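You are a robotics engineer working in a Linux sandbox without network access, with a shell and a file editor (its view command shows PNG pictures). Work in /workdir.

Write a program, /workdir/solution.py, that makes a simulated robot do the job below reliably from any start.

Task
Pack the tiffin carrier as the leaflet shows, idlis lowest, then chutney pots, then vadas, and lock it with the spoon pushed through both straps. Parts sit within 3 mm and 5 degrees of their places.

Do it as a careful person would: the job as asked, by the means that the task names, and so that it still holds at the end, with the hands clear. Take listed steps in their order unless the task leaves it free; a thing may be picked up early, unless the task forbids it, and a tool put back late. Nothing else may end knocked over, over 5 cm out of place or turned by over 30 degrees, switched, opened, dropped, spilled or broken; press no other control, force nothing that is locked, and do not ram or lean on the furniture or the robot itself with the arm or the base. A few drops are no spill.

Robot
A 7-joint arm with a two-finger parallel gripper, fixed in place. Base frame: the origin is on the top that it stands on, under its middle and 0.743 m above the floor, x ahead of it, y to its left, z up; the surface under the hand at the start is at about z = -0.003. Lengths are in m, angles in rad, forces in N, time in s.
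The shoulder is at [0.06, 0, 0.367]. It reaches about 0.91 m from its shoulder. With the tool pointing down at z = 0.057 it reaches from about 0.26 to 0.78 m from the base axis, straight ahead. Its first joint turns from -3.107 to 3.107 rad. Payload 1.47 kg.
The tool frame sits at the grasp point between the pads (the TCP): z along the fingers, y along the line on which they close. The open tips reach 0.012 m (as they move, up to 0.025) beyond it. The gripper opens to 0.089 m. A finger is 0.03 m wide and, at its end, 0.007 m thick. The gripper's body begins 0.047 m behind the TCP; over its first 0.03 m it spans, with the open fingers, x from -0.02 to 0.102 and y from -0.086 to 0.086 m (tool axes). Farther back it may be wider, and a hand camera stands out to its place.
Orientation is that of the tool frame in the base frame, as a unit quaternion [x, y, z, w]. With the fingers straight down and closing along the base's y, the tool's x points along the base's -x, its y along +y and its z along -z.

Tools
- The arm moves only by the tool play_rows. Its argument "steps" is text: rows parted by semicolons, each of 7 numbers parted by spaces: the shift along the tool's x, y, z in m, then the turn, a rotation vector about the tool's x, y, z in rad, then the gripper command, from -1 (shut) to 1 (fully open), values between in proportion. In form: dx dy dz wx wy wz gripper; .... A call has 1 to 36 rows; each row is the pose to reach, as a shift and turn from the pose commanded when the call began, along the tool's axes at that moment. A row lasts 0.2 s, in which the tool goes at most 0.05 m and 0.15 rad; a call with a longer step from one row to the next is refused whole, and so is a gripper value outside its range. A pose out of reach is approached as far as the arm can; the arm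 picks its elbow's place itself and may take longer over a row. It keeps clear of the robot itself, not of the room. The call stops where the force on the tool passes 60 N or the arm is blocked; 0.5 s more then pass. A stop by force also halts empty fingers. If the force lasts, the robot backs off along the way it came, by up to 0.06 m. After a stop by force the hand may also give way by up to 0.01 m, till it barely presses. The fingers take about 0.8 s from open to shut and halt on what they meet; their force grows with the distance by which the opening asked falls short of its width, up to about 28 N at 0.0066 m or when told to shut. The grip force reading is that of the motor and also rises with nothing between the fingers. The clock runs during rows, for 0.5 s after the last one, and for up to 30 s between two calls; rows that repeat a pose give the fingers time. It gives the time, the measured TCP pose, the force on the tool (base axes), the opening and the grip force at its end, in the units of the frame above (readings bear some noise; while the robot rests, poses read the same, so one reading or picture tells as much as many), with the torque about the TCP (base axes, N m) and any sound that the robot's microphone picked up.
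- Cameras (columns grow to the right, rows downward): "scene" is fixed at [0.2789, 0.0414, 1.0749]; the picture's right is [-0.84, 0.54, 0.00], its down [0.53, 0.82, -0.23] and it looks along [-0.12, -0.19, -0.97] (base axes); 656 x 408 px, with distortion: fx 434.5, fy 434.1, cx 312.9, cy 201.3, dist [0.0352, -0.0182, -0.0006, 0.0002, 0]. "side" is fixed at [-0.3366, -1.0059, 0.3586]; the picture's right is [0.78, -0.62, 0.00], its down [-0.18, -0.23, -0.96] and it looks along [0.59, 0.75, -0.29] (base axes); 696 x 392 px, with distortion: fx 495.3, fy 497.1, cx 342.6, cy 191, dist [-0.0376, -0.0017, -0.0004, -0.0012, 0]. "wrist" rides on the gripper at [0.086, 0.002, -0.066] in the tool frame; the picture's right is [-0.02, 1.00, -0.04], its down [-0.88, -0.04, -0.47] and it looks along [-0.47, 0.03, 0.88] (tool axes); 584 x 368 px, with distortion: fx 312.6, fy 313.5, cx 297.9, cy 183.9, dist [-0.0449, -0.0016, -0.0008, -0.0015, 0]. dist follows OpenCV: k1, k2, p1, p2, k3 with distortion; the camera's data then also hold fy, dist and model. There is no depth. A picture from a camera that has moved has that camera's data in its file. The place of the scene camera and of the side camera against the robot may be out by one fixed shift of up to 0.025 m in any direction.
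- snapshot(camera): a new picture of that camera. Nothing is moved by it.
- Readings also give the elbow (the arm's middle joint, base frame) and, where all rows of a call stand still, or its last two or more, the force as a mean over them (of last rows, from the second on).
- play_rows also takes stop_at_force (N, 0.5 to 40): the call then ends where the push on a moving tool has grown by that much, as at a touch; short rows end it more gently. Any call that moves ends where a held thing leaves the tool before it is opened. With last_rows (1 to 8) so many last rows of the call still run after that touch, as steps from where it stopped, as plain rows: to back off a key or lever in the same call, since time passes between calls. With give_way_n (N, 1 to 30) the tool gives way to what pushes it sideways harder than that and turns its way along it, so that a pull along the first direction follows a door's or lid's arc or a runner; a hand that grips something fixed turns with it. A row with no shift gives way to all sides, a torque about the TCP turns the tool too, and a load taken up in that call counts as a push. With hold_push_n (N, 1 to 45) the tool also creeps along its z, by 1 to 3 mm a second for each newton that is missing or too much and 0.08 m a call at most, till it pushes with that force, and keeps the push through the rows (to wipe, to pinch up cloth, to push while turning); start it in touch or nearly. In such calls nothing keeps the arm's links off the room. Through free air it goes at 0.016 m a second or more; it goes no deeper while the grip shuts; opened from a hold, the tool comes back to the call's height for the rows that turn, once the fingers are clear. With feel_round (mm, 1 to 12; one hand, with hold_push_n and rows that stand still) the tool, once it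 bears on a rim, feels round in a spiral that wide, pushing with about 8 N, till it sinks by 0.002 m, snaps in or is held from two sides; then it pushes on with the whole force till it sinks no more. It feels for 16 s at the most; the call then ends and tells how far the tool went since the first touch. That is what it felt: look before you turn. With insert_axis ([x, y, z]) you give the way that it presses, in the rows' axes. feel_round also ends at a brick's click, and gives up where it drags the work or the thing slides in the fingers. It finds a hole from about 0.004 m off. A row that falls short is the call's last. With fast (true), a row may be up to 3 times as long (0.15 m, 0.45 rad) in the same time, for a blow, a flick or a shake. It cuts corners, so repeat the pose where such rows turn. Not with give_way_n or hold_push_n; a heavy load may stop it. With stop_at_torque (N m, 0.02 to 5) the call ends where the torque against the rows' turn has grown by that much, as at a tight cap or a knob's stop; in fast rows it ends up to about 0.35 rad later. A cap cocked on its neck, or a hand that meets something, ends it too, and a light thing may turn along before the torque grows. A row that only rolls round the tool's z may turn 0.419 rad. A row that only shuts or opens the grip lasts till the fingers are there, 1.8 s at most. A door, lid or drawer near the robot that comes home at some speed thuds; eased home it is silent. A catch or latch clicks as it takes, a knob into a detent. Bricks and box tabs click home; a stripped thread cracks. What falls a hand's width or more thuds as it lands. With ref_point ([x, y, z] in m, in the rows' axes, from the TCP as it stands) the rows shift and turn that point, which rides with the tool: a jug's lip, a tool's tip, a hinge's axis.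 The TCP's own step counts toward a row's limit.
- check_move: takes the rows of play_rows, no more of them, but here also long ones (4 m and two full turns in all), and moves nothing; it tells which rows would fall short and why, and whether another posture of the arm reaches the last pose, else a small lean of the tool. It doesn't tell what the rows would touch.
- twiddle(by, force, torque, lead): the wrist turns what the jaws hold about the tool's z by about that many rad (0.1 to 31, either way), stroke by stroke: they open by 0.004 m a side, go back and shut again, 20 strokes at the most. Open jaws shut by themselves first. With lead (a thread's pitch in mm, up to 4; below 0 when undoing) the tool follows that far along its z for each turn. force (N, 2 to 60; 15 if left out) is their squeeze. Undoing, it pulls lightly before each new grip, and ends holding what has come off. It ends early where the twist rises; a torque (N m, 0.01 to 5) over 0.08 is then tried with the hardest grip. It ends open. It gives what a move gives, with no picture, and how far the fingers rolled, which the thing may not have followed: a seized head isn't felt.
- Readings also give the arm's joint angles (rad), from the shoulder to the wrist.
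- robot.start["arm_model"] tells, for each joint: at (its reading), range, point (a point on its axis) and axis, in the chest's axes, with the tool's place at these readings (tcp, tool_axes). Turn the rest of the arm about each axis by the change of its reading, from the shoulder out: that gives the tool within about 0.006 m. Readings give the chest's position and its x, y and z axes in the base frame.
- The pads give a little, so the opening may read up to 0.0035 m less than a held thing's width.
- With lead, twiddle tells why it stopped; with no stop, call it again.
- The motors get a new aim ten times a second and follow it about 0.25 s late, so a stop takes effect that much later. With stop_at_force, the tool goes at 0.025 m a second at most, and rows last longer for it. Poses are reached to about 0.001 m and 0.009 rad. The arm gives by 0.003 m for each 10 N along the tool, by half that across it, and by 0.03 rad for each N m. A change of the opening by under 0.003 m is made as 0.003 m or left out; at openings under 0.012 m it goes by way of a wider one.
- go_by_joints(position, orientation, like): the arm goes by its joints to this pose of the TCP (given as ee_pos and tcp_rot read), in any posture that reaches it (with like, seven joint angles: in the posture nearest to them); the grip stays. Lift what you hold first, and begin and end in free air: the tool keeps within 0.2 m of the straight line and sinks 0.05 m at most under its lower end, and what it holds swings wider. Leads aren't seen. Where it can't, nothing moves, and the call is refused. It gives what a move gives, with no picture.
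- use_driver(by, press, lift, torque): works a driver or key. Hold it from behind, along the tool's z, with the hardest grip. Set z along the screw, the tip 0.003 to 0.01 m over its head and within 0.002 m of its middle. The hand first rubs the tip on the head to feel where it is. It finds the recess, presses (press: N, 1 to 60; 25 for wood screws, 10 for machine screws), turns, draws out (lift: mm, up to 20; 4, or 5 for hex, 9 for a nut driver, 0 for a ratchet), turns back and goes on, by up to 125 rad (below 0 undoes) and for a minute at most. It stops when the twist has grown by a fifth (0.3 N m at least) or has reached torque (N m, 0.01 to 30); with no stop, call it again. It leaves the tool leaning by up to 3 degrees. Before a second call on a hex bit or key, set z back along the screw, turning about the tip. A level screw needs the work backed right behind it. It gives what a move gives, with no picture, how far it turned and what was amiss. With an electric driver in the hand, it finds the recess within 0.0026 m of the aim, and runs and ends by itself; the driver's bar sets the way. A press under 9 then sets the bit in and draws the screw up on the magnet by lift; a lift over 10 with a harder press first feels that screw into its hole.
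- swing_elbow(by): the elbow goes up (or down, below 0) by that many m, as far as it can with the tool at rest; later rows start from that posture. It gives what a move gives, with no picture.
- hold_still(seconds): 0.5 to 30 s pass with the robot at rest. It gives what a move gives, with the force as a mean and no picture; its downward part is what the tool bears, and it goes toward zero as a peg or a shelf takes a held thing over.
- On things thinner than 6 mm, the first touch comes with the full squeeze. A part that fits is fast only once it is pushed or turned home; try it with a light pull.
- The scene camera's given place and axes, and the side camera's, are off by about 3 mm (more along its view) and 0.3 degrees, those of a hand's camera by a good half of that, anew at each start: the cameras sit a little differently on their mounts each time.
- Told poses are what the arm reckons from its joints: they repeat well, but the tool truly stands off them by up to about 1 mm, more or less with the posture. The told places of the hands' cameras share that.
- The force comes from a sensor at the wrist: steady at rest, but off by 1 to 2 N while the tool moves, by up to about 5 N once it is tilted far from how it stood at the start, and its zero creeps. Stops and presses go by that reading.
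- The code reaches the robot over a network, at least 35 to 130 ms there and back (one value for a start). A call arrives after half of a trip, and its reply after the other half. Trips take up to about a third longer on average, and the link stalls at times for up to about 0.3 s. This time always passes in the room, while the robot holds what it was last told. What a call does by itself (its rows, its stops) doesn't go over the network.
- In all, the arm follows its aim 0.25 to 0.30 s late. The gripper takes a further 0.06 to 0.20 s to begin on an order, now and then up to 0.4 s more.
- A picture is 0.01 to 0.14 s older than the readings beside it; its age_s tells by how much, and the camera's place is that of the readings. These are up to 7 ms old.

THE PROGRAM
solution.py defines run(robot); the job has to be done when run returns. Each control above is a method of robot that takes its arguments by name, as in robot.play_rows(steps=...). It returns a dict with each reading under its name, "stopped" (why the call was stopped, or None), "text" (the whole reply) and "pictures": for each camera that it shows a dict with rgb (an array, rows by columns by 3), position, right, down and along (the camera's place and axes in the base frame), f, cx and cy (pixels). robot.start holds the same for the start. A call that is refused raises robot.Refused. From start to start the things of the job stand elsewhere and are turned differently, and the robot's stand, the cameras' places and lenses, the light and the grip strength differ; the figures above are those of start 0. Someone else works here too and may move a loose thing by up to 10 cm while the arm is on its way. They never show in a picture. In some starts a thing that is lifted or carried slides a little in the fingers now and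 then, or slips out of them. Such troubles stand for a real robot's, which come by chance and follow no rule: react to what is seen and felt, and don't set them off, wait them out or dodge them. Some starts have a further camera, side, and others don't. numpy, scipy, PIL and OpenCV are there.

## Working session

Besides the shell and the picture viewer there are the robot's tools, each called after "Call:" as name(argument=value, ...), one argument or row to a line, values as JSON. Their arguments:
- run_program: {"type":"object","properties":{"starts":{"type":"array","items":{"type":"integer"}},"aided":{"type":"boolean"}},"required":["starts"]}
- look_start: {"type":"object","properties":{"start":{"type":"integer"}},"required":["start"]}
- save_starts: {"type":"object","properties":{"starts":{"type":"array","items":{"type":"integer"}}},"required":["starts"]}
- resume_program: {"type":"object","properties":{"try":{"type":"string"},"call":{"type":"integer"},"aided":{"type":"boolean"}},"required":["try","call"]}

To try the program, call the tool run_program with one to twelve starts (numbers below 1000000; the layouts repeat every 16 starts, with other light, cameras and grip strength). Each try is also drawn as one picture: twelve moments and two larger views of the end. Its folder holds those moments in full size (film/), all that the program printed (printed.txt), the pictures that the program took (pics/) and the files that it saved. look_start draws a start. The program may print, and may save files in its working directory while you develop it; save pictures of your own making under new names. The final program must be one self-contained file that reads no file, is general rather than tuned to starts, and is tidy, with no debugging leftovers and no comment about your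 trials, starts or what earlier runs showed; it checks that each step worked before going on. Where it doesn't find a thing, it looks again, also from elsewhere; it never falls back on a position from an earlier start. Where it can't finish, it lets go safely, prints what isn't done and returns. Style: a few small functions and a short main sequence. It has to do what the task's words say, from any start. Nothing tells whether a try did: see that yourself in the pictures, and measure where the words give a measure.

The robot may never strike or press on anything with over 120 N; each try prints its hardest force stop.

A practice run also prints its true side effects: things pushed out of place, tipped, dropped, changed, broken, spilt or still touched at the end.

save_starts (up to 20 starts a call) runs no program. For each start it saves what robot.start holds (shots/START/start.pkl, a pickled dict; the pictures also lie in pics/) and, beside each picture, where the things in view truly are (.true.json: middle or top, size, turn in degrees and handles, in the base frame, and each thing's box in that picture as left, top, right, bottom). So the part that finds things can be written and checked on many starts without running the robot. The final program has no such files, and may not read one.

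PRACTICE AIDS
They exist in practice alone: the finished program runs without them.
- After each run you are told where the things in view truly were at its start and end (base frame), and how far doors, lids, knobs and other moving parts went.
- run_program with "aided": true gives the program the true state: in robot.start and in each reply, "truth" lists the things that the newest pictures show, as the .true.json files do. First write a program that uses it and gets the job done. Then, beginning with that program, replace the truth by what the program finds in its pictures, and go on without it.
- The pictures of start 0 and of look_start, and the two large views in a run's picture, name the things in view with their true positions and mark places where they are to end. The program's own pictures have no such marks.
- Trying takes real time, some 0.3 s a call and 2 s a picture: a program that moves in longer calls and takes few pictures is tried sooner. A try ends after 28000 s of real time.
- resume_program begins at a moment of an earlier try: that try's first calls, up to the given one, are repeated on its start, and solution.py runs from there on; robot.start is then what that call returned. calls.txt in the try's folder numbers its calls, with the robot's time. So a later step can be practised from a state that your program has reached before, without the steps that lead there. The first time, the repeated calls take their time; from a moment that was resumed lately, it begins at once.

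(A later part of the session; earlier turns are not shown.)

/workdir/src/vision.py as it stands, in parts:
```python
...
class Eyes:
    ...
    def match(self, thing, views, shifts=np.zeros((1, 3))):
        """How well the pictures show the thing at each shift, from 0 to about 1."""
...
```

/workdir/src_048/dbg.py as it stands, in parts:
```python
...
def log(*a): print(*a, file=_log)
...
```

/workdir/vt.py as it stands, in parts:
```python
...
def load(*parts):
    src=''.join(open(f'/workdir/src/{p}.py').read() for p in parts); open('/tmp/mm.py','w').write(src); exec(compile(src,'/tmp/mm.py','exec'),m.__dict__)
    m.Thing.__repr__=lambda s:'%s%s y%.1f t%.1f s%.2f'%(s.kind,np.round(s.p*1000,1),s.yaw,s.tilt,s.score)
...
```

```bash
cd /workdir; cat src/motion.py; cat src/shapes.py; cat src/dbg.py
```

```text
import contextlib
import itertools
from collections import namedtuple

import cv2
import numpy as np
from scipy.spatial.transform import Rotation

MM = 0.001
UP = np.array([0.0, 0.0, 1.0])
FLAT = np.array([1.0, 1.0, 0.0])
OPEN = 0.089
HAND, SENSOR = 0.247, 0.14  # from the TCP back to the wrist and to its force sensor
CLEAR_Z = 0.25
TRAVEL_Z = 0.33

Pose = namedtuple("Pose", "p yaw lean")


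class Trouble(Exception):
    """A step did not work."""


class Lost(Trouble):
    """A thing is not where it was."""


class OutOfReach(Trouble):
    """The arm does not get to a pose."""


def unit(degrees):
    a = np.radians(degrees)
    return np.stack([np.cos(a), np.sin(a), np.zeros_like(a)], -1)


def heading(v):
    return np.degrees(np.arctan2(v[..., 1], v[..., 0]))


def wrap(degrees, period=360.0):
    return (degrees + period / 2) % period - period / 2


def span(v):
    """Horizontal length."""
    return np.hypot(v[..., 0], v[..., 1])


def turn(yaw):
    return np.array([unit(yaw), unit(yaw + 90), UP]).T


def tool_axes(pose):
    """The hand's camera looks toward yaw; lean tips the top of the hand the same way."""
    u, c, s = unit(pose.yaw), np.cos(np.radians(pose.lean)), np.sin(np.radians(pose.lean))
    return np.array([s * UP - c * u, unit(pose.yaw + 90), -c * UP - s * u]).T


def shifted(pose, by):
    return pose._replace(p=pose.p + by)


def at_height(pose, z):
    return pose._replace(p=pose.p * FLAT + z * UP)


def between(a, b, step):
    """Poses along the straight way from a to b."""
    way, spin, tip = b.p - a.p, wrap(b.yaw - a.yaw), b.lean - a.lean
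    n = int(max(np.linalg.norm(way) / step, np.hypot(spin, tip) / 7)) + 1
    return [Pose(a.p + k * way, a.yaw + k * spin, a.lean + k * tip) for k in np.arange(1, n + 1) / n]


def tip_depth(gap):
    """How far the fingertips stand beyond the TCP."""
    return np.sqrt(0.055 ** 2 - (gap / 2 - 0.009) ** 2) - 0.030


def hand_boxes(gap, shut):
    """Lower and upper corners of boxes (tool axes, y mirrored) that hold the hand between two openings."""
    g, i, t = gap / 2 / MM, shut / 2 / MM, tip_depth(shut) / MM
    boxes = np.array([
        [-12.5, i, t - 42, 12.5, g + 7.5, t], [-15.7, i, t - 42, 15.7, g + 7.5, t - 2],  # fingers
        [-8, i, t - 42, 8, g + 14, t - 9], [-15, 0, -70, 15, g + 14, t - 39],
        [-8, 0, -70, 8, g + 20, t - 42], [-8, 0, -70, 8, g + 28, t - 49],  # links
        [-8, 0, -85, 8, g + 36, t - 56], [-8, 0, -70, 8, g + 47, t - 63],
        [-23, 0, -150, 23, 51, -47], [-29, 0, -150, 29, 38, -55], [-38, 0, -150, 38, 20, -90],  # body
        [-61, 0, -120, 0, 16, -83], [0, 0, -128, 85, 9, -85], [70, 0, -106, 115, 20, -58],  # box, stalk, camera
        [-42, 0, -330, 42, 28, -150], [-28, 0, -330, 28, 57, -152]])  # wrist
    return boxes[:, :3] * MM, boxes[:, 3:] * MM


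def clearances(pose, boxes, points):
    """Least distance from the points to each box of the hand."""
    q = (points - pose.p) @ tool_axes(pose)
    q[:, 1] = abs(q[:, 1])
    q = q[(abs(q[:, 0] - 0.02) < 0.1) & (q[:, 1] < 0.1)].T
    out = [np.maximum(low[:, None] - v, v - high[:, None]) for low, high, v in zip(boxes[0].T, boxes[1].T, q)]
    return np.maximum(np.maximum(out[0], out[1]), out[2]).min(1, initial=0.02)


class Arm:
    def __init__(self, robot):
        self.robot, self.last = robot, robot.start
        self.model = {key: np.array(value) for key, value in robot.start["arm_model"].items()}
        self.chest = np.array(robot.start["chest position"])
        self.shoulder = self.chest + self.model["point"][0]
        self.opening, self.keep_off, self.carrying, self.offset = OPEN, 0.28, False, np.zeros(3)

    @property
    def p(self):
        return self.last["ee_pos"] + self.offset

    @property
    def axes(self):
        return Rotation.from_quat(self.last["tcp_rot"]).as_matrix()

    @property
    def pose(self):
        axes = self.axes
        return Pose(self.p, heading(axes[:, 1]) - 90, np.degrees(np.arctan2(axes[2, 0], -axes[2, 2])))

    @property
    def gap(self):
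        return self.last["finger_gap"]

    def squeeze(self):
        """The mean of a few readings of the grip force."""
        forces = []
        for _ in range(4):
            self.rest()
            forces.append(self.last["finger_force"])
        return np.mean(forces)

    def holding(self):
        return self.gap > 1.5 * MM and (self.last["finger_force"] > 0.7 or any(self.squeeze() > 0.2 for _ in range(3)))

    def bearing(self, p):
        return heading(p - self.shoulder)

    def stretch(self, pose):
        """Distance from the shoulder to the wrist; the arm is straight at 0.648."""
        z = tool_axes(pose)[:, 2]
        v = pose.p - HAND * z - self.shoulder
        return np.hypot(v @ z, np.linalg.norm(v - (v @ z) * z) - 0.076)

    def twist(self, pose):
        """Angle of the last joint with the elbow up, in degrees."""
        return wrap(180 + self.bearing(pose.p - HAND * tool_axes(pose)[:, 2]) - pose.yaw)

    def bend(self, pose):
        """How far (rad) the wrist stays from straight, where the hand wobbles, on its way down to a pose."""
        z = tool_axes(pose)[:, 2]
        v = pose.p - HAND * z - self.shoulder
        out, aside, _ = z @ turn(heading(v))
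        radius, heights = span(v) + 0.076 * z[2], v[2] - 0.076 * out + np.array([0, 0.1])
        d = np.hypot(radius, heights)
        forearm = np.arctan2(radius, -heights) - np.arccos(np.minimum((d * d + 0.035) / (0.703 * d), 1)) - 0.22
        return np.hypot(np.clip(0, *sorted(forearm - np.arcsin(out))), aside)

    def strain(self, pose):
        """How awkward a pose is for the arm: 0 if easy, 10 or more if hardly within reach."""
        radius = span(pose.p - HAND * tool_axes(pose)[:, 2] - self.shoulder)
        free_twist = 80 if span(pose.p - self.shoulder) < 0.23 else 150
        stretch, twist = max(self.stretch(pose), self.stretch(shifted(pose, 0.1 * UP))), abs(self.twist(pose))
        excess = [(0.27 - radius) * 12, (0.24 - radius) * 150, (0.225 - radius) * 400, (stretch - 0.625) * 1000,
                  (twist - free_twist) / 30, (twist - 150) / 3, twist / 900, (0.25 - self.bend(pose)) * 10]
        return np.maximum(excess, 0).sum()

    def forward(self, joints):
        """The tool's place and axes, and each joint's point and axis."""
        m, rot, shift, points, axes = self.model, np.eye(3), self.chest, [], []
        turns = Rotation.from_rotvec(m["axis"] * (joints - m["at"])[:, None]).as_matrix()
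        for point, axis, step in zip(m["point"], m["axis"], turns):
            points.append(rot @ point + shift)
            axes.append(rot @ axis)
            shift, rot = shift + rot @ (point - step @ point), rot @ step
        return rot @ m["tcp"] + shift, rot @ m["tool_axes"].T, np.array(points), np.array(axes)

    def solve(self, pose, elbow, joints):
        """Joint angles near the given ones for a pose, with the elbow so far to the side."""
        goal = tool_axes(pose)
        side = unit(self.bearing(pose.p - HAND * goal[:, 2]) + 90)
        for _ in range(25):
            p, rot, points, axes = self.forward(joints)
            error = np.r_[pose.p - p, Rotation.from_matrix(goal @ rot.T).as_rotvec(),
                          elbow - (points[3] - self.shoulder) @ side if elbow else -joints[2]]
            if abs(error).max() < MM:
                break
            last = np.cross(axes, points[3] - points) @ side * (np.arange(7) < 3) if elbow else np.eye(7)[2]
            jac = np.c_[np.cross(axes, p - points), axes, last].T
            joints = joints + np.clip(jac.T @ np.linalg.solve(jac @ jac.T + 1e-4 * np.eye(7), error), -0.3, 0.3)
        return joints

    def postures(self, gate, way):
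        """Joint angles at the gate, those first that leave the joints most room along the way from there."""
        seed = np.array([np.radians(self.bearing(gate.p)), 0, 0, 2, 0, 1.1, np.radians(self.twist(gate))])
        found = []
        for elbow in (0, 0.16, -0.16):
            track = [self.solve(gate, elbow, self.solve(gate, 0, seed))]
            for a, b in zip([gate] + way, way):
                for pose in between(a, b, 0.06):
                    track.append(self.solve(pose, elbow, track[-1]))
            low, high = self.model["range"].T
            room = min(np.min(track - low), np.min(high - track), 0.3)
            found.append((abs(elbow) / 10 + 0.3 * (track[0][2] > 0.1) - room, track[0]))
        return [joints for _, joints in sorted(found, key=lambda f: f[0])]

    def rows(self, poses):
        shifts = (np.array([pose.p for pose in poses]) - self.p) @ self.axes
        turns = Rotation.from_matrix([self.axes.T @ tool_axes(pose) for pose in poses]).as_rotvec()
        rows = np.c_[shifts, turns * (abs(turns).max() > 0.006), np.full(len(poses), self.opening / OPEN * 2 - 1)]
        return ";".join(" ".join(f"{v:.5f}" for v in row) for row in rows)

    def note(self, reply):
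        """Keeps a move's readings; tells whether it ended early at a touch ("touch") or for no cause ("again")."""
        self.last = reply
        why = reply["stopped"] or ""
        if "left the tool" in why:
            self.rest()
            if self.carrying and not self.holding():
                raise Lost("it slipped out of the fingers")
            return "again"
        if "as much as was asked" in why:
            return "touch"
        if why:
            raise Trouble(why)
        if any(key.startswith("out of reach") for key in reply):
            raise OutOfReach("a pose is out of reach")

    def move(self, goal, step=0.025, **options):
        """Goes in a straight line; tells whether a touch ended it."""
        for _ in range(20):
            poses = between(self.pose, goal, step)
            ended = self.note(self.robot.play_rows(steps=self.rows(poses[:36]), **options))
            if ended == "touch" or not ended and len(poses) <= 36:
                return bool(ended)
        raise Trouble("the arm does not get there")

    def ease(self, goal, force, step=0.002):
        """Goes slowly, and on after a passing touch; returns how far from the goal it was held up."""
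        left = [np.inf]
        while self.move(goal, step, stop_at_force=force):
            left.append(np.linalg.norm(goal.p - self.p))
            if left[-1] < MM or left[-2] - left[-1] < 0.004:
                return left[-1]
        return 0.0

    def torque(self):
        """The torque about the wrist's sensor, which reads much steadier than the force."""
        return self.last["moment"] + np.cross(SENSOR * self.axes[:, 2], self.last["force"])

    def sink(self, depth, felt):
        """Sinks in small steps till something is felt; tells whether it is."""
        for _ in range(round(depth / 0.0007)):
            if felt():
                return True
            self.move(shifted(self.pose, -0.0007 * UP))
        return False

    def drag(self, by, free):
        """Goes level by so much, while the hand bears down with about 2 N more than its free reading."""
        way, left = by * FLAT / span(by), span(by)
        for _ in range(30):
            push, start = self.rest()[2] - free, self.p
            self.move(shifted(self.pose, ((push > 0.5) * way + np.clip((push - 2) / 4, -0.6, 0.7) * UP) * MM))
            left -= (push > 0.5) * (self.p - start) @ way
            if left < 0.4 * MM:
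                return

    def climb(self, z):
        """Goes straight up; where the arm is folded too tightly for that, the hand leans away from the shoulder."""
        for _ in range(6):
            with contextlib.suppress(OutOfReach):
                return self.move(at_height(self.pose, z))
            (p, yaw, lean), out = self.pose, unit(self.bearing(self.p))
            self.move(Pose(p + 2 * MM * (out - UP), yaw, lean + 4 * out @ unit(yaw)))
        raise OutOfReach("the hand does not get up")

    def gate(self, pose):
        """A pose high over the table from which the given one is reached."""
        out = unit(self.bearing(pose.p))
        pose = shifted(at_height(pose, max(pose.p[2], TRAVEL_Z)), max(self.keep_off - span(pose.p - self.shoulder), 0) * out)
        while self.stretch(pose) > 0.61:
            pose = shifted(pose, -0.01 * out)
        return pose

    def travel(self, goal, *then):
        """Goes high over the table to the goal, in a posture that also reaches the poses after it."""
        if self.p[2] < CLEAR_Z and span(self.p - self.shoulder) < 0.28:
            self.climb(CLEAR_Z)
        if np.linalg.norm(self.gate(self.pose).p - self.p) > 0.01:
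            self.move(self.gate(self.pose))
        gate, way = self.gate(goal), [goal]
        if goal.p[2] < CLEAR_Z and span(goal.p - self.shoulder) < 0.28:
            way.insert(0, at_height(goal, CLEAR_Z))
        ahead = way + list(then)
        if not any(self.swing(gate, joints) and self.reaches(ahead) for joints in self.postures(gate, ahead)):
            self.circle(gate)
            if not self.reaches(ahead):
                raise OutOfReach("the way is out of reach")
        for pose in way:
            if np.linalg.norm(pose.p - self.p) > 0.003:
                self.move(pose)

    def circle(self, goal):
        """Goes round the shoulder by rows, without winding the last joint past its stop."""
        here = self.pose
        bearings, radii = self.bearing(np.array([here.p, goal.p])), span(np.array([here.p, goal.p]) - self.shoulder)
        sweep = wrap(bearings[1] - bearings[0])
        spin = sweep + self.twist(here) - self.twist(goal)
        spin += wrap(goal.yaw - here.yaw - spin)
        for k in np.arange(1, 7) / 6:
            p = self.shoulder + (radii[0] + k * (radii[1] - radii[0])) * unit(bearings[0] + k * sweep)
            pose = Pose(p, here.yaw + k * spin, here.lean + k * (goal.lean - here.lean))
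            self.move(at_height(pose, goal.p[2]))

    def reaches(self, way):
        poses = [q for a, b in zip([self.pose] + way, way) for q in between(a, b, 0.025)]
        return "would fall short" not in self.robot.check_move(steps=self.rows(poses[:36]))

    def swing(self, pose, joints):
        """Goes by the joints; tells whether there was a way."""
        try:
            for _ in range(5):
                if not self.note(self.robot.go_by_joints(
                        position=pose.p.tolist(), like=joints.tolist(),
                        orientation=Rotation.from_matrix(tool_axes(pose)).as_quat().tolist())):
                    return True
        except self.robot.Refused:
            pass
        return False

    def grip(self, opening):
        self.opening = opening
        self.last = self.robot.play_rows(steps=f"0 0 0 0 0 0 {opening / OPEN * 2 - 1:.5f}")

    def rest(self, seconds=0.5):
        """Stands still; returns the mean force."""
        self.last = self.robot.hold_still(seconds=seconds)
        return np.array(self.last.get("mean force", self.last["force"]))


# Shapes are in nominal millimetres from the middle of a thing's foot; the true scale is measured.
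# An edge is a set of rows: point, direction, the half widths of its rounding, and the side it is seen from.
BOTH, NEAR, FAR = 0, 1, -1
BINS = 12
RED, BROWN, PALE, DARK, LIGHT, GREEN, HOLE, PRINT = range(BINS, BINS + 8)
Shape = namedtuple("Shape", "edges patches body")


def ring(r, z, n=48, side=BOTH, rounding=(0, 0), x=0, squash=1.0):
    out, along = unit(np.arange(n) * 360 / n), unit(np.arange(n) * 360 / n + 90) * [1, squash, 1]
    return np.c_[r * out * [1, squash, 1] + [x, 0, z], along / span(along)[:, None], np.tile([*rounding, side], (n, 1))]


def line(a, b, n, side=BOTH, rounding=(0, 0)):
    way = np.subtract(b, a)
    return np.c_[a + (np.arange(n)[:, None] + 0.5) / n * way,
                 np.tile([*way / np.linalg.norm(way), *rounding, side], (n, 1))]


def box(x0, x1, y, z, nx, ny, side=BOTH):
    corners = [(x0, -y, z), (x1, -y, z), (x1, y, z), (x0, y, z), (x0, -y, z)]
    return np.vstack([line(a, b, n, side) for a, b, n in zip(corners, corners[1:], (nx, ny, nx, ny))])


def twice(*edges):
    """The edges and their copies half a turn round."""
    edges = np.vstack(edges)
    return np.vstack([edges, edges * [-1, -1, 1, -1, -1, 1, 1, 1, 1]])


def open_fingers(grow):
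    """Their outline as the hand's camera sees it, in the tool's axes."""
    tip, far, side = 11.7 + 1.5 * grow, -15.3 - 1.5 * grow, 51.9 + grow
    one = np.vstack([line((-10, 44.8, tip), (10, 44.8, tip), 10), line((far, 44.8, 5), (far, 44.8, -17), 8),
                     line((15.3, side, 6), (15.3, side, -3), 8), line((14.1, 47, tip), (14.1, 50, tip), 6)])
    return np.vstack([one, one * [1, -1, 1, 1, -1, 1, 1, 1, 1]])


def shape(edges, patches=(), body=()):
    patches = [np.c_[edge[:, :3], np.full(len(edge), colour)] for colour, edge in patches]
    return Shape(np.vstack(edges), np.vstack([np.zeros((0, 4)), *patches]), np.vstack(body or edges)[:, :3])


BASE = np.vstack([ring(67.3, 3.5), ring(61.2, 8.5, 32), ring(58, 4.5, 32, FAR)])
BOWL = ring(24, 14, 40, squash=17 / 24)
GRIP = twice(line((-34, 0, 42), (34, 0, 42), 12, rounding=(7, 7)), line((36, -5, 44), (36, 5, 44), 3))
FOOD = ("idli", "vada", "pot")
ROUND = {"tin": (60, 46), "lid": (62, 9), "idli": (21, 17), "vada": (23, 16), "pot": (23, 30)}
SHAPES = {
    "tin": shape([ring(62.1, 45, rounding=(0.2, 1)), ring(59.4, 45.7, 24), ring(59.2, 6.6, 32, FAR), ring(61.5, 6.7, 32, NEAR)],
                 body=[ring(r, z, 100) for r in (58.5, 62) for z in (46, 34, 22)]),
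    "lid": shape([ring(62.1, 6.7, 64, rounding=(0.2, 1.1)), ring(15, 27, 24)], body=[ring(62, 9, 100), ring(14, 28, 24)]),
    "base": shape([BASE], [(GREEN, ring(73, 0, 12))]),
    "frame": shape([BASE, twice(*[line((x, y, 20), (x, y, 169), 10) for x in (64.5, 67.5) for y in (-11, 11)],
                                *[line((x, -5, z), (x, 5, z), 4) for x in (64.5, 67.5) for z in (157, 175)])],
                   body=[twice(*[line((x, y, 0), (x, y, 178), 30) for x in (64.5, 67.5) for y in (-11, 0, 11)]),
                         ring(67, 4, 80), ring(61, 10, 80)]),
    "idli": shape([ring(14.4, 10, 32, rounding=(6.7, 7.5))], [(PALE, ring(11, 18, 10))],
                  [ring(21, 10, 36), ring(20.5, 13.3, 36), ring(18, 16.5, 24), ring(10, 19.5, 12)]),
    "vada": shape([ring(14, 10, 32, rounding=(10, 10))], [(BROWN, ring(15, 19, 12)), (HOLE, ring(1, 14, 6))],
                  [ring(24, 10, 36), ring(22.5, 15, 36), ring(16, 20, 24)]),
    "pot": shape([ring(22.5, 26.2, 32, rounding=(0.2, 3.7))], [(RED, ring(15, 30, 12)), (RED, ring(2, 30, 6))],
                 [ring(23, z, 36) for z in (30, 20, 10)] + [ring(12, 30, 16)]),
    "handle": shape([box(-74, 74, 16.25, 3, 14, 5), twice(box(63.2, 68.8, 12.3, 4, 1, 4)), GRIP],
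                    [(DARK, line((-33, 0, 42), (33, 0, 42), 15))],
                    [box(-74, 74, 16, 4, 30, 8), box(-42, 42, 7, 47, 20, 3), box(-52, 52, 9, 25, 20, 4)]),
    "spoon": shape([BOWL, line((-180, -4.5, 13), (-25, -4.5, 13), 24),
                    line((-25, 4.5, 13), (-180, 4.5, 13), 24)],
                   body=[BOWL, box(-189, -23, 4.5, 15, 40, 2)]),
    "bowl": shape([BOWL]),
    "grip": shape([GRIP], [(DARK, line((-33, 0, 42), (33, 0, 42), 16))]),
    "fingers": shape([open_fingers(0)], [(DARK, open_fingers(-0.8)), (LIGHT, open_fingers(0.8))]),
    "rim": shape([line((x, -100, 12), (x, 100, 12), 20) for x in (0, -4)],
                 [(GREEN, line((12, -100, 0), (12, 100, 0), 10)), (PALE, line((-3, -100, 12), (-3, 100, 12), 10))]),
    "leaflet": shape([line((0, -200, 2), (0, 200, 2), 20)],
                     [(GREEN, line((-12, -215, 0), (-12, 215, 0), 20))] +
                     [(GREEN, line((0, y, 0), (40, y, 0), 10)) for y in (-240, 240)] +
                     [(PRINT, line((z / 2, -215, z), (z / 2, 215, z), 20)) for z in (8, 60, 120)],
                     [line((z / 2 - 5, -240, z), (z / 2 - 5, 240, z), 30) for z in range(0, 300, 15)] +
                     [line((120, -600, z), (120, 600, z), 40) for z in range(0, 600, 30)]),
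}
ANY = np.zeros(1)
TELLS = {  # the part to look for, its turns, the turns of the whole, the least score
    "pot": ("pot", ANY, ANY, 0.45), "vada": ("vada", ANY, ANY, 0.48), "idli": ("idli", ANY, ANY, 0.52),
    "tin": ("tin", ANY, ANY, 0.22), "lid": ("lid", ANY, ANY, 0.27),
    "frame": ("base", ANY, np.arange(0, 180, 2.0), 0.3),
    "handle": ("grip", np.arange(0, 180, 10.0), np.arange(0, 180, 2.0), 0.3),
    "spoon": ("bowl", np.arange(0, 180, 20.0), np.arange(0, 360, 1.5), 0.33)}


class Thing:
    def __init__(self, kind, p, yaw=0.0, score=0.0):
        self.kind, self.p, self.axes, self.score = kind, np.array(p, float), turn(yaw), score
        self.parts = []

    def put(self, p, axes):
        """Sets its place, and takes its parts along."""
        change = Rotation.from_matrix(axes @ self.axes.T).as_matrix()
        for part in self.parts:
            part.put(p + change @ (part.p - self.p), change @ part.axes)
        self.p, self.axes = p, axes

    @property
    def yaw(self):
        return heading(self.axes[:, 0])

    @property
    def tilt(self):
        return np.degrees(np.arccos(min(self.axes[2, 2], 1)))


import pickle, time, traceback
LIMIT = 99
import warnings; warnings.simplefilter("error", RuntimeWarning)
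_log = open('log.txt', 'w', buffering=1)
np.set_printoptions(precision=4, suppress=True, linewidth=200)
def log(*a): print(*a, file=_log)
class Spy:
    def __init__(s, r): s.r = r; s.start = r.start; s.Refused = r.Refused; s.n = 0; s.k = 0; s.last = r.start; s.truth = r.start.get('truth'); pickle.dump(dict(r.start), open('start.pkl', 'wb'))
    def __getattr__(s, name):
        def f(**kw):
            s.k += 1
            try: o = getattr(s.r, name)(**kw)
            except s.Refused as e:
                s.k -= 1; log('   #%d REFUSED' % s.k, name, e); raise
            if o.get('truth'): s.truth = o['truth']
            if name == 'snapshot':
                c = dict(o['pictures'][kw['camera']]); l = s.last
                c.update(ee=l['ee_pos'], rot=l['tcp_rot'], truth=o.get('truth'), q=l['joint angles'], gap=l['finger_gap'], cam=kw['camera'], call=s.k)
                pickle.dump(c, open('s%03d.pkl' % s.n, 'wb')); log('   #%d snap s%03d' % (s.k, s.n)); s.n += 1
            elif 'ee_pos' in o:
                s.last = o; A = Rotation.from_quat(o['tcp_rot']).as_matrix()
                log('   #%d' % s.k, name[:4], kw['steps'].count(';') + 1 if 'steps' in kw else '', *['%s=%s' % (k[:7], v) for k, v in kw.items() if k not in ('steps', 'seconds', 'like', 'position', 'orientation')], 't%.0f' % o['time_s'], np.round(np.array(o['ee_pos']) * 1000, 1),
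                    'y%.1f l%.1f r%.1f' % (wrap(heading(A[:, 1]) - 90), np.degrees(np.arctan2(A[2, 0], -A[2, 2])), np.degrees(A[2, 1])), 'F', o.get('mean force', o['force']), 'M', o['moment'], 'g%.1f/%.1f' % (o['finger_gap'] * 1000, o['finger_force']),
                    *(['q', np.round(o['joint angles'], 1)] if name != 'hold_still' else []), o['stopped'] or '', *[k for k in o if k.startswith(('out of', 'sound', 'hear'))], *[l for l in o['text'].split('\n') if 'thud' in l or 'click' in l])
            else: log('   #%d' % s.k, name, o['text'][:300])
            return o
        return f
_run = run
def run(robot):
    global SPY
    SPY = Spy(robot); t = time.process_time()
    try: _run(SPY)
    except Exception: log(traceback.format_exc()); print(traceback.format_exc()[-200:])
    log('cpu', time.process_time() - t)
Thing.__repr__ = lambda s: '%s%s y%.1f t%.1f s%.2f' % (s.kind, np.round(s.p * 1000, 1), s.yaw, s.tilt, s.score)
def true_of(t):
    c = [(np.array([*q['centre'][:2], q['foot_top_z'][0]]), q) for q in SPY.truth or [] if q['name'].split()[-1] == t.kind]
    if not c: return 'no truth'
    p, q = min(c, key=lambda c: np.linalg.norm(c[0] - t.p))
    return 'ERR %s tilt%s' % (np.round((t.p - p) * 1000, 1), q['tilt']) + (' dyaw%.1f' % wrap(t.yaw - q['yaw'], 180) if t.kind in ('frame', 'handle') else '')
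def report(b):
    SPY.truth = SPY.start.get('truth')
    for t in b.things: log('stock', t, true_of(t))
    log('scale', b.scale * 1000, [q['size'][2] / .175 for q in SPY.truth or [] if 'frame' in q['name']], 'table', b.table, 'mount', b.mount * 1000, [[round(r.score, 2) for r in t] for t in b.trays])
    pickle.dump(dict(things=[vars(t) for t in b.things], trays=[[vars(r) for r in t] for t in b.trays], scale=b.scale, mount=b.mount, table=b.table), open('bench.pkl', 'wb'))
def result(b, t, place, off):
    T = SPY.truth or []; f = [q for q in T if 'frame' in q['name']]; s = ''
    if f and t.kind != 'spoon':
        f = f[0]; yaw = b.frame.yaw + wrap(f['yaw'] - b.frame.yaw, 180); goal = np.array([*f['centre'][:2], f['foot_top_z'][0]]) + turn(yaw) @ place * f['size'][2] / 175
        c = [(np.array([*q['centre'][:2], q['foot_top_z'][0]]) - goal, q['tilt']) for q in T if q['name'].split()[-1] == t.kind]
        if c: d, tilt = min(c, key=lambda c: np.linalg.norm(c[0])); s = 'TRUE %s %.1f tilt%s' % (np.round(d * 1000, 1), np.linalg.norm(d) * 1000, tilt)
    log('AGAIN' if t in b.packed else 'RESULT', t.kind, 'seen', np.round(off * 1000, 1), '%.1f' % (np.linalg.norm(off) * 1000), s)
def save_state(k):
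    b = k.bench; log('STATE', SPY.k)
    pickle.dump(dict(things=[vars(t) for t in b.things], trays=[[vars(r) for r in t] for t in b.trays], scale=b.scale, mount=b.mount, table=b.table, packed=[b.things.index(t) for t in b.packed], hold=k.hold, grasp=k.grasp and tuple(k.grasp), offset=k.arm.offset, gains=b.gains, held=k.held and b.things.index(k.held), places={b.things.index(t): p for t, p in k.places.items()}, model=SPY.start.get('arm_model')), open('state%d.pkl' % SPY.k, 'wb'))
def load_state(robot, path):
    d = pickle.load(open('/workdir/runs/' + path, 'rb')); robot.start.setdefault('arm_model', d['model']); k = Packer(robot); b = k.bench
    def th(q): t = Thing('x', UP); vars(t).update(q); return t
    b.things = [th(q) for q in d['things']]; b.trays = [[th(q) for q in t] for t in d['trays']]; b.scale, b.mount, b.table = d['scale'], d['mount'], d['table']
    for i in d['packed']: b.load(b.things[i]) if hasattr(b, 'load') else b.packed.append(b.things[i])
    k.hold = d['hold']; k.grasp = d.get('grasp') and Grasp(*d['grasp']); k.arm.offset = d.get('offset', np.zeros(3)); b.gains = d.get('gains'); k.held = d['held'] and b.things[d['held']]; k.arm.opening = 0 if k.held else OPEN; k.places = {b.things[i]: p for i, p in d['places'].items()}; k.last_thing = None
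    return k
```

```bash
cd /workdir; cat lg; ls runs/050_start102 | grep -v '^s[0-9]' | grep -v state; ./lg 050_start108 0 400 | grep -v hold | cut -c1-170 | tail -32
```

```text
#!/bin/bash
# lg run from to: the log between call numbers, compact (Q=1 keeps joints, M=1 moments, H=1 holds)
f=$(ls -d /workdir/runs/$1*|head -1)/log.txt
awk -v a=$2 -v b=$3 '{if(match($0,/^   #[0-9]+/)) k=substr($0,5)+0; if(k>=a&&k<=b)print}' $f | grep -v -E "check_move every|squeeze|${H:+XXX} hold t" | sed -E "s/; the commanded pose is now the measured one//; s/${M:+XXX} M \[[^]]*\]//; s/${Q:+XXX} q \[[^]]*\]//; s/ t[0-9]+ / /; s/ r-?0\.[0-4]//; s/ tilt0//; s/ t0\.0//; s/stopped in row ([0-9]+).*as much as was asked.*/TOUCH\1/; s/stop_at=/@/; s/ +/ /g; s/\[ /[/g; s/ \]/]/g" | cut -c1-${W:-170}
bench.pkl
calls.txt
film
film.png
log.txt
pics
printed.txt
solution.py
start.pkl
find_again []
GAVEUP Traceback (most recent call last):
 File "solution.py", line 1460, in pack
 self.correct(thing)
 ~~~~~~~~~~~~^^^^^^^
 File "solution.py", line 1381, in correct
 off, worst = max(zip(self.inspect(layer), layer), key=lambda pair: span(pair[0]))
 ~~~~~~~~~~~~^^^^^^^
 File "solution.py", line 1332, in inspect
 raise Lost(f"the {thing.kind} is not where it was put")
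<run_path>.Lost: the idli is not where it was put

During handling of the above exception, another exception occurred:

Traceback (most recent call last):
 File "solution.py", line 1484, in run
 packer.pack(*todo[0])
 ~~~~~~~~~~~^^^^^^^^^^
 File "solution.py", line 1468, in pack
 bench.find_again(thing, here, bench.target(kind, place))
 ~~~~~~~~~~~~~~~~^^^^^^^^^^^^^^^^^^^^^^^^^^^^^^^^^^^^^^^^
 File "solution.py", line 938, in find_again
 raise Lost(f"the {thing.kind} is not to be found")
<run_path>.Lost: the idli is not to be found

 #217 play 1 [330.4 72.6 330.1] y-78.7 l0.1 F [0.12, 0.37, -0.04] g88.7/0.1 
 #220 snap s033
FELL ERR [0.1 0. -0.7]
 #221 play 3 [330.2 72.3 360.3] y-78.7 l0.1 F [0.0, 0.4, -0.1] g88.7/0.1 
 #222 play 2 [330.7 72.3 390.] y-78.7 l0.1 F [0.2, 0.3, -0.2] g88.7/0.0 
 #223 play 1 [330.8 72.4 390.] y-78.7 l0.1 F [0.17, 0.36, -0.16] g88.7/0.1 
cpu 62.669180176000005
```

```bash
cd /workdir; grep -n -E "track|LOST|crease|RESULT|FELL|LOW|snap|find_again|stock|scale" runs/050_start108/log.txt | cut -c1-170 | sed -n '8,80p'
```

```text
33:   #33 snap s007
37:   #37 snap s008
38:stock pot[451.6 600.9   1.6] y-0.0 t0.0 s0.79 ERR [-1.4  0.9 -0.4] tilt0
39:stock pot[445.2 657.3   1.6] y-0.0 t0.0 s0.73 ERR [-0.8  1.3 -0.4] tilt0
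40:stock pot[295.1 476.1   1.6] y-0.0 t0.0 s0.70 ERR [ 0.1  1.1 -0.4] tilt0
41:stock vada[355.9 503.8   1.6] y0.0 t0.0 s0.67 ERR [-0.1  0.8 -0.4] tilt0
42:stock vada[377.8 592.5   1.6] y-0.0 t0.0 s0.65 ERR [-1.2  0.5 -0.4] tilt0
43:stock vada[306.7 575.1   1.6] y0.0 t0.0 s0.61 ERR [-0.3  1.1 -0.4] tilt0
44:stock tin[251.5  89.8   1.6] y0.0 t0.0 s0.41 ERR [-0.5  0.8 -0.4] tilt0
45:stock tin[411.9 -69.5   1.6] y0.0 t0.0 s0.39 ERR [-0.1  0.5 -0.4] tilt0
46:stock tin[220.9 -55.2   1.6] y0.0 t0.0 s0.38 ERR [-0.1 -0.2 -0.4] tilt0
47:stock frame[349.5 298.9  -2.4] y174.6 t0.0 s0.39 ERR [-0.5  0.9 -0.4] tilt0 dyaw0.6
48:stock leaflet[499.5 278.9  -2.4] y0.0 t0.0 s0.75 no truth
49:stock spoon[216.3 661.6   1.6] y90.6 t0.0 s0.34 no truth
50:stock lid[408.6  82.8   1.6] y-0.0 t0.0 s0.49 ERR [-0.4  0.8 -0.4] tilt0
51:stock handle[256.3 574.7   1.6] y91.1 t0.0 s0.49 ERR [-0.7  0.7 -0.4] tilt0 dyaw0.1
52:stock idli[437.1 538.1   1.6] y0.0 t0.0 s0.84 ERR [-0.9  1.1 -0.4] tilt0
53:stock idli[445.9 478.2   1.6] y0.0 t0.0 s0.78 ERR [-1.1  1.2 -0.4] tilt0
54:stock idli[353.2 659.9   1.6] y0.0 t0.0 s0.77 ERR [-0.8  0.9 -0.4] tilt0
55:stock idli[297.4 674.7   1.6] y-0.0 t0.0 s0.59 ERR [-0.6  0.7 -0.4] tilt0
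56:scale 0.9697842014630293 [0.9714285714285715] table -0.002394424104252009 mount [-0.6592 -2.6602  0.5579  0.9041  1.0607 -0.4955] [[np.float64(0.43), np.float64(0.54),
87:   #65 snap s009
88:track frame[349.8 298.6  -2.4] y174.5 t0.0 s0.45 by [ 0.3 -0.3 -0. ] ERR [-0.2  0.6 -0.4] tilt0 dyaw0.5 was0.42 +1
89:track frame[349.8 298.6  -2.4] y174.5 t0.0 s0.45 by [-0. -0. -0.] ERR [-0.2  0.6 -0.4] tilt0 dyaw0.5 was0.45 +0
99:   #72 snap s010
100:track tin[411.3 -69.    1.6] y0.0 t0.0 s0.40 by [-0.6  0.5  0. ] ERR [-0.7  1.  -0.4] tilt0 was0.35 +0
104:   #76 snap s011
105:track tin[410.9 -68.8   1.6] y0.0 t0.0 s0.37 by [-0.4  0.2  0. ] ERR [-1.1  1.2 -0.4] tilt0 was0.28 +0
115:   #86 snap s012
116:track tin[351.4 298.5 196.2] y94.3 t0.5 s0.33 by [ 1.3  0.2 -1.1] ERR [ 0.4  0.5 -0.8] tilt0 was0.17 +0
139:   #106 snap s013
140:track frame[349.9 298.6  -2.4] y174.4 t0.0 s0.42 by [ 0.1  0.  -0. ] ERR [-0.1  0.6 -0.4] tilt0 dyaw0.4 was0.42 +1
141:track frame[349.9 298.6  -2.4] y174.3 t0.0 s0.42 by [ 0.  0. -0.] ERR [-0.1  0.6 -0.4] tilt0 dyaw0.3 was0.42 +0
142:track tin[350.6 299.8   1.5] y94.3 t0.0 s0.37 by [1.2 1.1 0. ] ERR [-0.4  0.8 -0.5] tilt0 was0.30 +0
143:RESULT tin seen [0.7 1.1 0. ] 1.3 TRUE [1.  1.  0.1] 1.4 tilt0
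152:   #113 snap s014
153:track idli[353.5 659.5   1.6] y0.0 t0.0 s0.69 by [ 0.3 -0.3  0. ] ERR [-0.5  0.5 -0.4] tilt0 was0.67 +0
157:   #117 snap s015
158:track idli[353.6 659.9   1.6] y0.0 t0.0 s0.59 by [0.  0.3 0. ] ERR [-0.4  0.9 -0.4] tilt0 was0.55 +0
187:   #143 snap s016
188:track idli[327.9 280.3 200. ] y114.2 t0.2 s0.54 by [2.4 1.1 2.5] ERR [1.9 1.3 2. ] tilt0 was0.34 +0
194:   #148 snap s017
195:LOW 0.0 ERR [ 0.1  0.  -1.2] tilt0
199:   #152 snap s018
200:FELL ERR [ 0.1  0.  -0.2] tilt0
210:   #161 snap s019
211:track frame[349.9 298.5  -2.4] y174.4 t0.0 s0.42 by [ 0.  -0.2  0. ] ERR [-0.1  0.5 -0.4] tilt0 dyaw0.4 was0.41 +2
212:track frame[350.  298.5  -2.4] y174.4 t0.0 s0.38 by [ 0.1  0.  -0. ] ERR [-0.   0.5 -0.4] tilt0 dyaw0.4 was0.40 +0
213:track tin[350.5 299.6   1.5] y94.4 t0.0 s0.36 by [-0.1 -0.1  0. ] ERR [-0.5  0.6 -0.5] tilt0 was0.37 +0
214:LOST idli[323.  281.3   7.3] y114.2 t0.0 s0.36 by [-2.2  2.3 -0. ] ERR [-2.   2.3 -0.7] tilt0 was0.29 +0
219:   #165 snap s020
220:FELL ERR [ 0.1  0.  -0.7] tilt0
227:   #172 snap s021
231:   #176 snap s022
235:   #180 snap s023
236:find_again []
240:   #184 snap s024
244:   #188 snap s025
248:   #192 snap s026
249:find_again []
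253:   #196 snap s027
257:   #200 snap s028
261:   #204 snap s029
262:find_again []
266:   #208 snap s030
270:   #212 snap s031
274:   #216 snap s032
275:find_again []
294:    bench.find_again(thing, here, bench.target(kind, place))
296:  File "solution.py", line 938, in find_again
303:   #220 snap s033
304:FELL ERR [ 0.1  0.  -0.7] tilt0
```

```bash
cd /workdir; cat t11.py; grep -h -E "(track|LOST) idli" runs/04[5-9]_*/log.txt runs/050*/log.txt | wc -l; cat vt.py | head -60
```

```text
from vt import *
def state(run,call):
    f=max((int(re.search(r'state(\d+)',f)[1]),f) for f in glob.glob(f'/workdir/runs/{run}/state*.pkl') if int(re.search(r"state(\d+)",f)[1])<=max(call,60))[1]
    d=L(f); b=bench(run)
    def th(q): t=m.Thing('x',m.UP); vars(t).update(q); return t
    b.things=[th(q) for q in d['things']]; b.packed=[b.things[i] for i in d['packed']]; b.mount,b.scale,b.table=d['mount'],d['scale'],d['table']; return b
def moment(run,k):
    c=L(f'/workdir/runs/{run}/s{k:03d}.pkl'); b=state(run,c['call']); v=view(c,b.mount); shown=[]
    for kk,t,_ in tracks(run):
        if kk==k:
            near=[o for o in b.all(t.kind) if np.linalg.norm(o.p-t.p)<.015]
            if near: near[0].p,near[0].axes=t.p,t.axes; t=near[0]
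            else: b.things.append(t)
            shown.append(t)
    return b,v,shown
if __name__=='__main__':
    ims=[]; crop=os.environ.get('CROP')
    for a in sys.argv[1:]:
        run,ks=a.split(':')
        for k in map(int,ks.split(',')):
            b,v,shown=moment(run,k); shown=shown or b.things
            ims.append(draw(v,shown[-1:] if crop=='l' else shown[:1],b,size=400,pad=25) if crop else draw(v,shown,b,float(os.environ.get('Z',1)),False))
    cv2.imwrite('/tmp/a.png',tile(ims,int(os.environ.get('N',3))))
1061
import sys,types,time,os
from lib0 import *
m=types.ModuleType('m'); 
def load(*parts):
    src=''.join(open(f'/workdir/src/{p}.py').read() for p in parts); open('/tmp/mm.py','w').write(src); exec(compile(src,'/tmp/mm.py','exec'),m.__dict__)
    m.Thing.__repr__=lambda s:'%s%s y%.1f t%.1f s%.2f'%(s.kind,np.round(s.p*1000,1),s.yaw,s.tilt,s.score)
load('motion','shapes','vision','bench'); m.log=m.true_of=lambda *a:None
np.set_printoptions(precision=2,suppress=True,linewidth=170)
def view(c,mount=np.zeros(6),gains=(1,1,1)):
    a=types.SimpleNamespace(p=np.array(c['ee']),axes=Rot.from_quat(c['rot']).as_matrix(),gap=c['gap']); v=m.View(c,a,mount,gains); v.c=c; v.arm=a; return v
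def things(T): return [m.Thing(t['name'].split()[-1],[*t['centre'][:2],t['foot_top_z'][0]],t['yaw']) for t in T]
def survey(r,idx=None):
    mt=np.load(f'/tmp/ba{r}.npy'); C=[L(f) for f in sorted(glob.glob(f'/workdir/runs/007_start{r}/s[0-9]*.pkl'))]
    T=truth(r); u=[t for t in T if 'frame' in t['name']][0]['size'][2]/175
    return [view(c,mt) for i,c in enumerate(C) if idx is None or i in idx],things(T),u
def draw(v,ths,u,zoom=3,crop=True,pad=8,size=None):
    U=[v.project(list(eyes(u).outline(t,v))[0]) for t in ths]; A=np.vstack(U); H,W=v.clear.shape
    x0,y0=np.clip(A.min(0)-pad,0,[W-20,H-20]).astype(int) if crop else (0,0); x1,y1=np.clip(A.max(0)+pad,20,[W,H]).astype(int) if crop else (W,H)
    if size: zoom=size/max(x1-x0,y1-y0)
    im=cv2.resize(((v.rgb[y0:y1,x0:x1,::-1]/255)**.75*255).astype(np.uint8),None,fx=zoom,fy=zoom,interpolation=cv2.INTER_CUBIC)
    for p,ok in zip(A,v.clear.take(v.cells(*A.T))): cv2.circle(im,tuple((((p-[x0,y0]+.5)*zoom-.5)*16).clip(-1e6,1e6).astype(int).tolist()),18,(0,0,255) if ok else (255,0,0),-1,cv2.LINE_AA,4)
    return im
def eyes(u):
    if not np.isscalar(u): return u
    e=m.Eyes(None); e.scale=u; return e
def vortho(v,o,a,b,ur,vr,res,grid=.02,gamma=.8):
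    c=dict(v.c); A=np.linalg.inv(v.lens)@v.matrix; c.update(position=v.p,right=A[0],down=A[1],along=A[2]); return ortho(c,o,a,b,ur,vr,res,grid,gamma)
def bench(run):
    d=L(f'/workdir/runs/{run}/bench.pkl'); st=L(f'/workdir/runs/{run}/start.pkl'); b=m.Bench(m.Arm(types.SimpleNamespace(start=st)))
    def th(q): t=m.Thing('x',m.UP); vars(t).update(q); return t
    b.things=[th(q) for q in d['things']]; b.trays=[[th(q) for q in t] for t in d['trays']]; b.scale,b.mount,b.table=d['scale'],d['mount'],d['table']; return b
def pics(run,mount,idx): return [view(L(f'/workdir/runs/{run}/s{i:03d}.pkl'),mount,m.balance(L(f'/workdir/runs/{run}/s000.pkl')['rgb'])) for i in idx]
def errs(b,T):
    TT=things(T); out=[]
    for k in m.COUNTS:
        E=[min((t.p-q.p for q in TT if q.kind==k),key=np.linalg.norm)*1000 for t in b.all(k) if k!='spoon']
        out.append('%s %.2f'%(k,min([t.score for t in b.all(k)]+[9]))+(' %.1f/%+.1f'%(m.span(np.array(E)).max(),np.mean(E,0)[2]) if E else ''))
    f=[t for t in T if 'frame' in t['name']][0]
    return '; '.join(out)+' | sc%.3f tb%+.1f'%(b.scale/f['size'][2]*175,(b.table-f['foot_top_z'][0])*1000)
import re
def tracks(run):
    "list of (snap index, Thing, step index)"
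    out=[]; k=None; step=-1
    for l in open(f'/workdir/runs/{run}/log.txt'):
        if ' snap ' in l: k=int(l.split()[-1][1:])
        if l.startswith('PLAN'): step+=1
        g=re.match(r'(track|LOST) (\w+)\[([^]]*)\] y(\S+)',l)
        if g: out.append((k,m.Thing(g[2],np.array(g[3].split(),float)/1000,float(g[4])),step))
    return out
```

```bash
cd /workdir; CROP=l N=3 python3 t11.py 050_start108:15,16,19 && echo ok; python3 - <<'E'
import glob,re,numpy as np
# scores of idli tracks inside the tin (inspect)
R={}
for f in glob.glob('/workdir/runs/04[0-9]_*/log.txt')+glob.glob('/workdir/runs/050*/log.txt'):
    L=open(f).read().split('\n')
    for i,l in enumerate(L):
        g=re.match(r'(track|LOST) idli.* s(\S+) by',l)
        if g and (L[i+1].startswith('crease') or g[1]=='LOST' and 'track tin' in L[i-1]):
            R.setdefault(f.split('/')[3],[]).append(float(g[2]))
print(sorted([(round(min(v),2),round(float(np.median(v)),2),k) for k,v in R.items()])[:16])
E
```

```text
ok
[(0.36, 0.36, '050_start108'), (0.38, 0.43, '050_start118'), (0.38, 0.46, '049_start106'), (0.4, 0.59, '046_start47'), (0.41, 0.49, '041_start19'), (0.42, 0.46, '041_start28'), (0.42, 0.5, '041_start17'), (0.42, 0.53, '048_start101'), (0.42, 0.55, '050_start117'), (0.43, 0.49, '049_start101'), (0.43, 0.53, '041_start26'), (0.44, 0.55, '046_start22'), (0.44, 0.57, '046_start36'), (0.45, 0.51, '048_start105'), (0.45, 0.51, '050_start102'), (0.45, 0.56, '041_start13')]
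```

View /tmp/a.png

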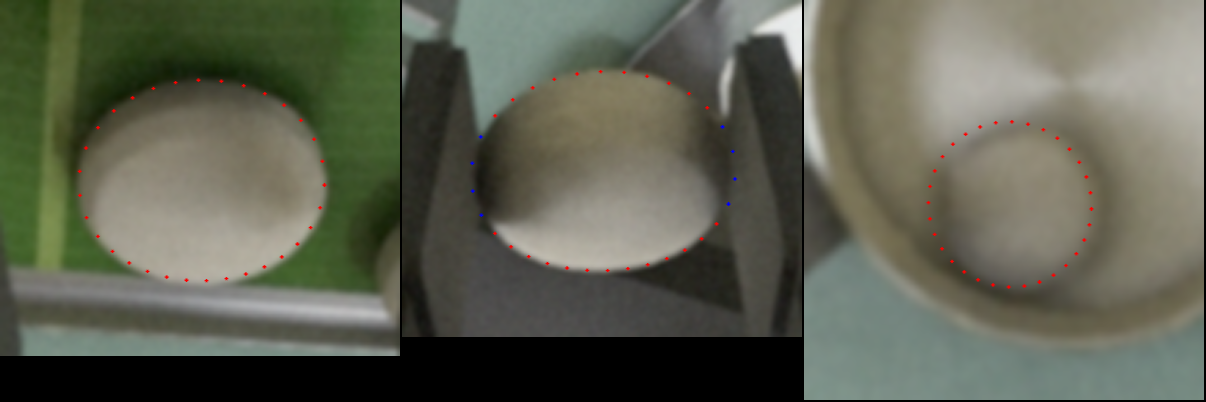

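```bash
cd /workdir; cat > t62.py <<'E'
# per-snapshot true offsets (frame axes) of packed things, from snapshot a on
import sys,glob,pickle,numpy as np
run=sys.argv[1]; a=int(sys.argv[2]); last=None
for f in sorted(glob.glob(f'/workdir/runs/{run}/s[0-9]*.pkl'))[a:]:
    c=pickle.load(open(f,'rb')); T=c['truth'] or []
    F=[q for q in T if 'frame' in q['name']]
    if not F: continue
    F=F[0]; o=np.array(F['centre'][:2]); s=''
    for q in sorted(T,key=lambda q:(round(q['centre'][2],2),q['name'])):
        d=(np.array(q['centre'][:2])-o)*1000; k=q['name'].split()[-1]
        if np.hypot(*d)<45 and k in('tin','lid','pot','vada'):
            s+=' %s(%.0f,%.0f)'%(k[0],*d)+('y%s'%q.get('yaw') if k in('tin','lid') else '')
    s='F(%.0f,%.0f)y%s'%(*o*1000,F['yaw'])+s
    if s!=last: print(f[-8:-4],'#%d'%c['call'],s)
    last=s
E
grep -n "PLAN" runs/050_start102/log.txt | tail -4 | cut -c1-100; grep -B3 -n "PLAN lid" runs/050_start102/log.txt | head; ls runs/050_start102/s[0-9]*.pkl | wc -l; python3 t62.py 050_start102 78
```

```text
1054:PLAN vada[ 368.7 -453.7   -4.9] y0.0 t0.0 s0.75 c3.2 [-0.005   0.      0.0033  0.      0.0461] 
1123:PLAN lid[207.4  14.5  -0.9] y-0.0 t0.0 s0.47 c6.0 [-0.0033  0.      0.0202 33.      0.0309] [30
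1315:PLAN handle[  -8.7 -658.    -4.9] y97.7 t0.0 s0.63 c0.1 [-0.      0.      0.0265  0.      0.013
1367:PLAN spoon[ 119.1 -525.3   -0.9] y89.2 t0.0 s0.53 c0.4 [-0.      0.      0.0005  0.      0.0328
1120-track vada[ 298.3 -313.5   81.9] y-22.8 t0.0 s0.66 by [-0.2  0.9 -0. ] ERR [-0.7  1.5  0.9] tilt0 was0.56 +0
1121-RESULT vada seen [-0.4  0.8 -0. ] 0.9 TRUE [0.  1.1 0.1] 1.1 tilt0
1122-STATE 834
1123:PLAN lid[207.4  14.5  -0.9] y-0.0 t0.0 s0.47 c6.0 [-0.0033  0.      0.0202 33.      0.0309] [300.      0.014 280.      0.   ]
103
s078 #785 F(300,-346)y-178.0 t(1,1)y87.0 p(27,-12) p(-1,31) p(-24,-14) t(0,2)y71.0 v(-25,-15) v(26,-13) t(0,1)y-70.0
s081 #816 F(300,-346)y-178.0 t(1,1)y87.0 p(27,-12) p(-1,31) p(-24,-14) t(0,2)y71.0 v(-25,-15) v(26,-13) t(0,1)y-70.0 v(0,32)
s082 #821 F(300,-346)y-178.0 t(1,1)y87.0 p(27,-12) p(-1,31) p(-24,-14) t(0,2)y71.0 v(-25,-15) v(26,-13) t(0,1)y-70.0 v(-1,31)
s083 #825 F(300,-346)y-178.0 t(1,1)y87.0 p(27,-12) p(-1,31) p(-24,-14) t(0,2)y71.0 v(-1,31) v(-25,-15) v(26,-13) t(0,1)y-70.0
s087 #859 F(300,-346)y-178.0 t(1,1)y87.0 p(27,-12) p(-1,31) p(-24,-14) t(0,2)y71.0 v(-1,31) v(-25,-15) v(26,-13) t(0,1)y-70.0 l(1,2)y-65.0
s088 #864 F(300,-346)y-178.0 t(1,1)y87.0 p(27,-12) p(-1,31) p(-24,-14) t(0,2)y71.0 v(-1,31) v(-25,-15) v(26,-13) t(0,1)y-70.0
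s089 #869 F(300,-346)y-178.0 t(1,1)y87.0 p(27,-12) p(-1,31) p(-24,-14) t(0,2)y71.0 v(-1,31) v(-25,-15) v(26,-13) t(0,1)y-70.0 l(1,2)y-66.0
s090 #879 F(300,-346)y-178.0 t(1,2)y87.0 p(28,-11) p(-1,32) p(-24,-13) t(0,2)y71.0 v(0,33) v(-24,-13) v(26,-11) t(1,3)y-70.0 l(1,4)y-66.0
s091 #946 F(300,-344)y-178.0 t(1,2)y87.0 p(28,-12) p(0,32) p(-24,-12) t(1,3)y70.0 v(1,33) v(-25,-11) v(25,-12) t(1,3)y-73.0 l(0,2)y-46.0
s092 #984 F(300,-344)y-178.0 t(1,2)y87.0 p(28,-12) p(0,32) p(-24,-12) t(1,2)y70.0 v(1,32) v(-25,-13) v(25,-13) t(1,2)y-73.0 l(0,1)y-46.0
s096 #1024 F(301,-344)y-178.0 t(0,2)y87.0 p(27,-12) p(-1,32) p(-25,-12) t(0,2)y70.0 v(1,32) v(-26,-12) v(24,-13) t(0,2)y-73.0 l(-1,1)y-46.0
```

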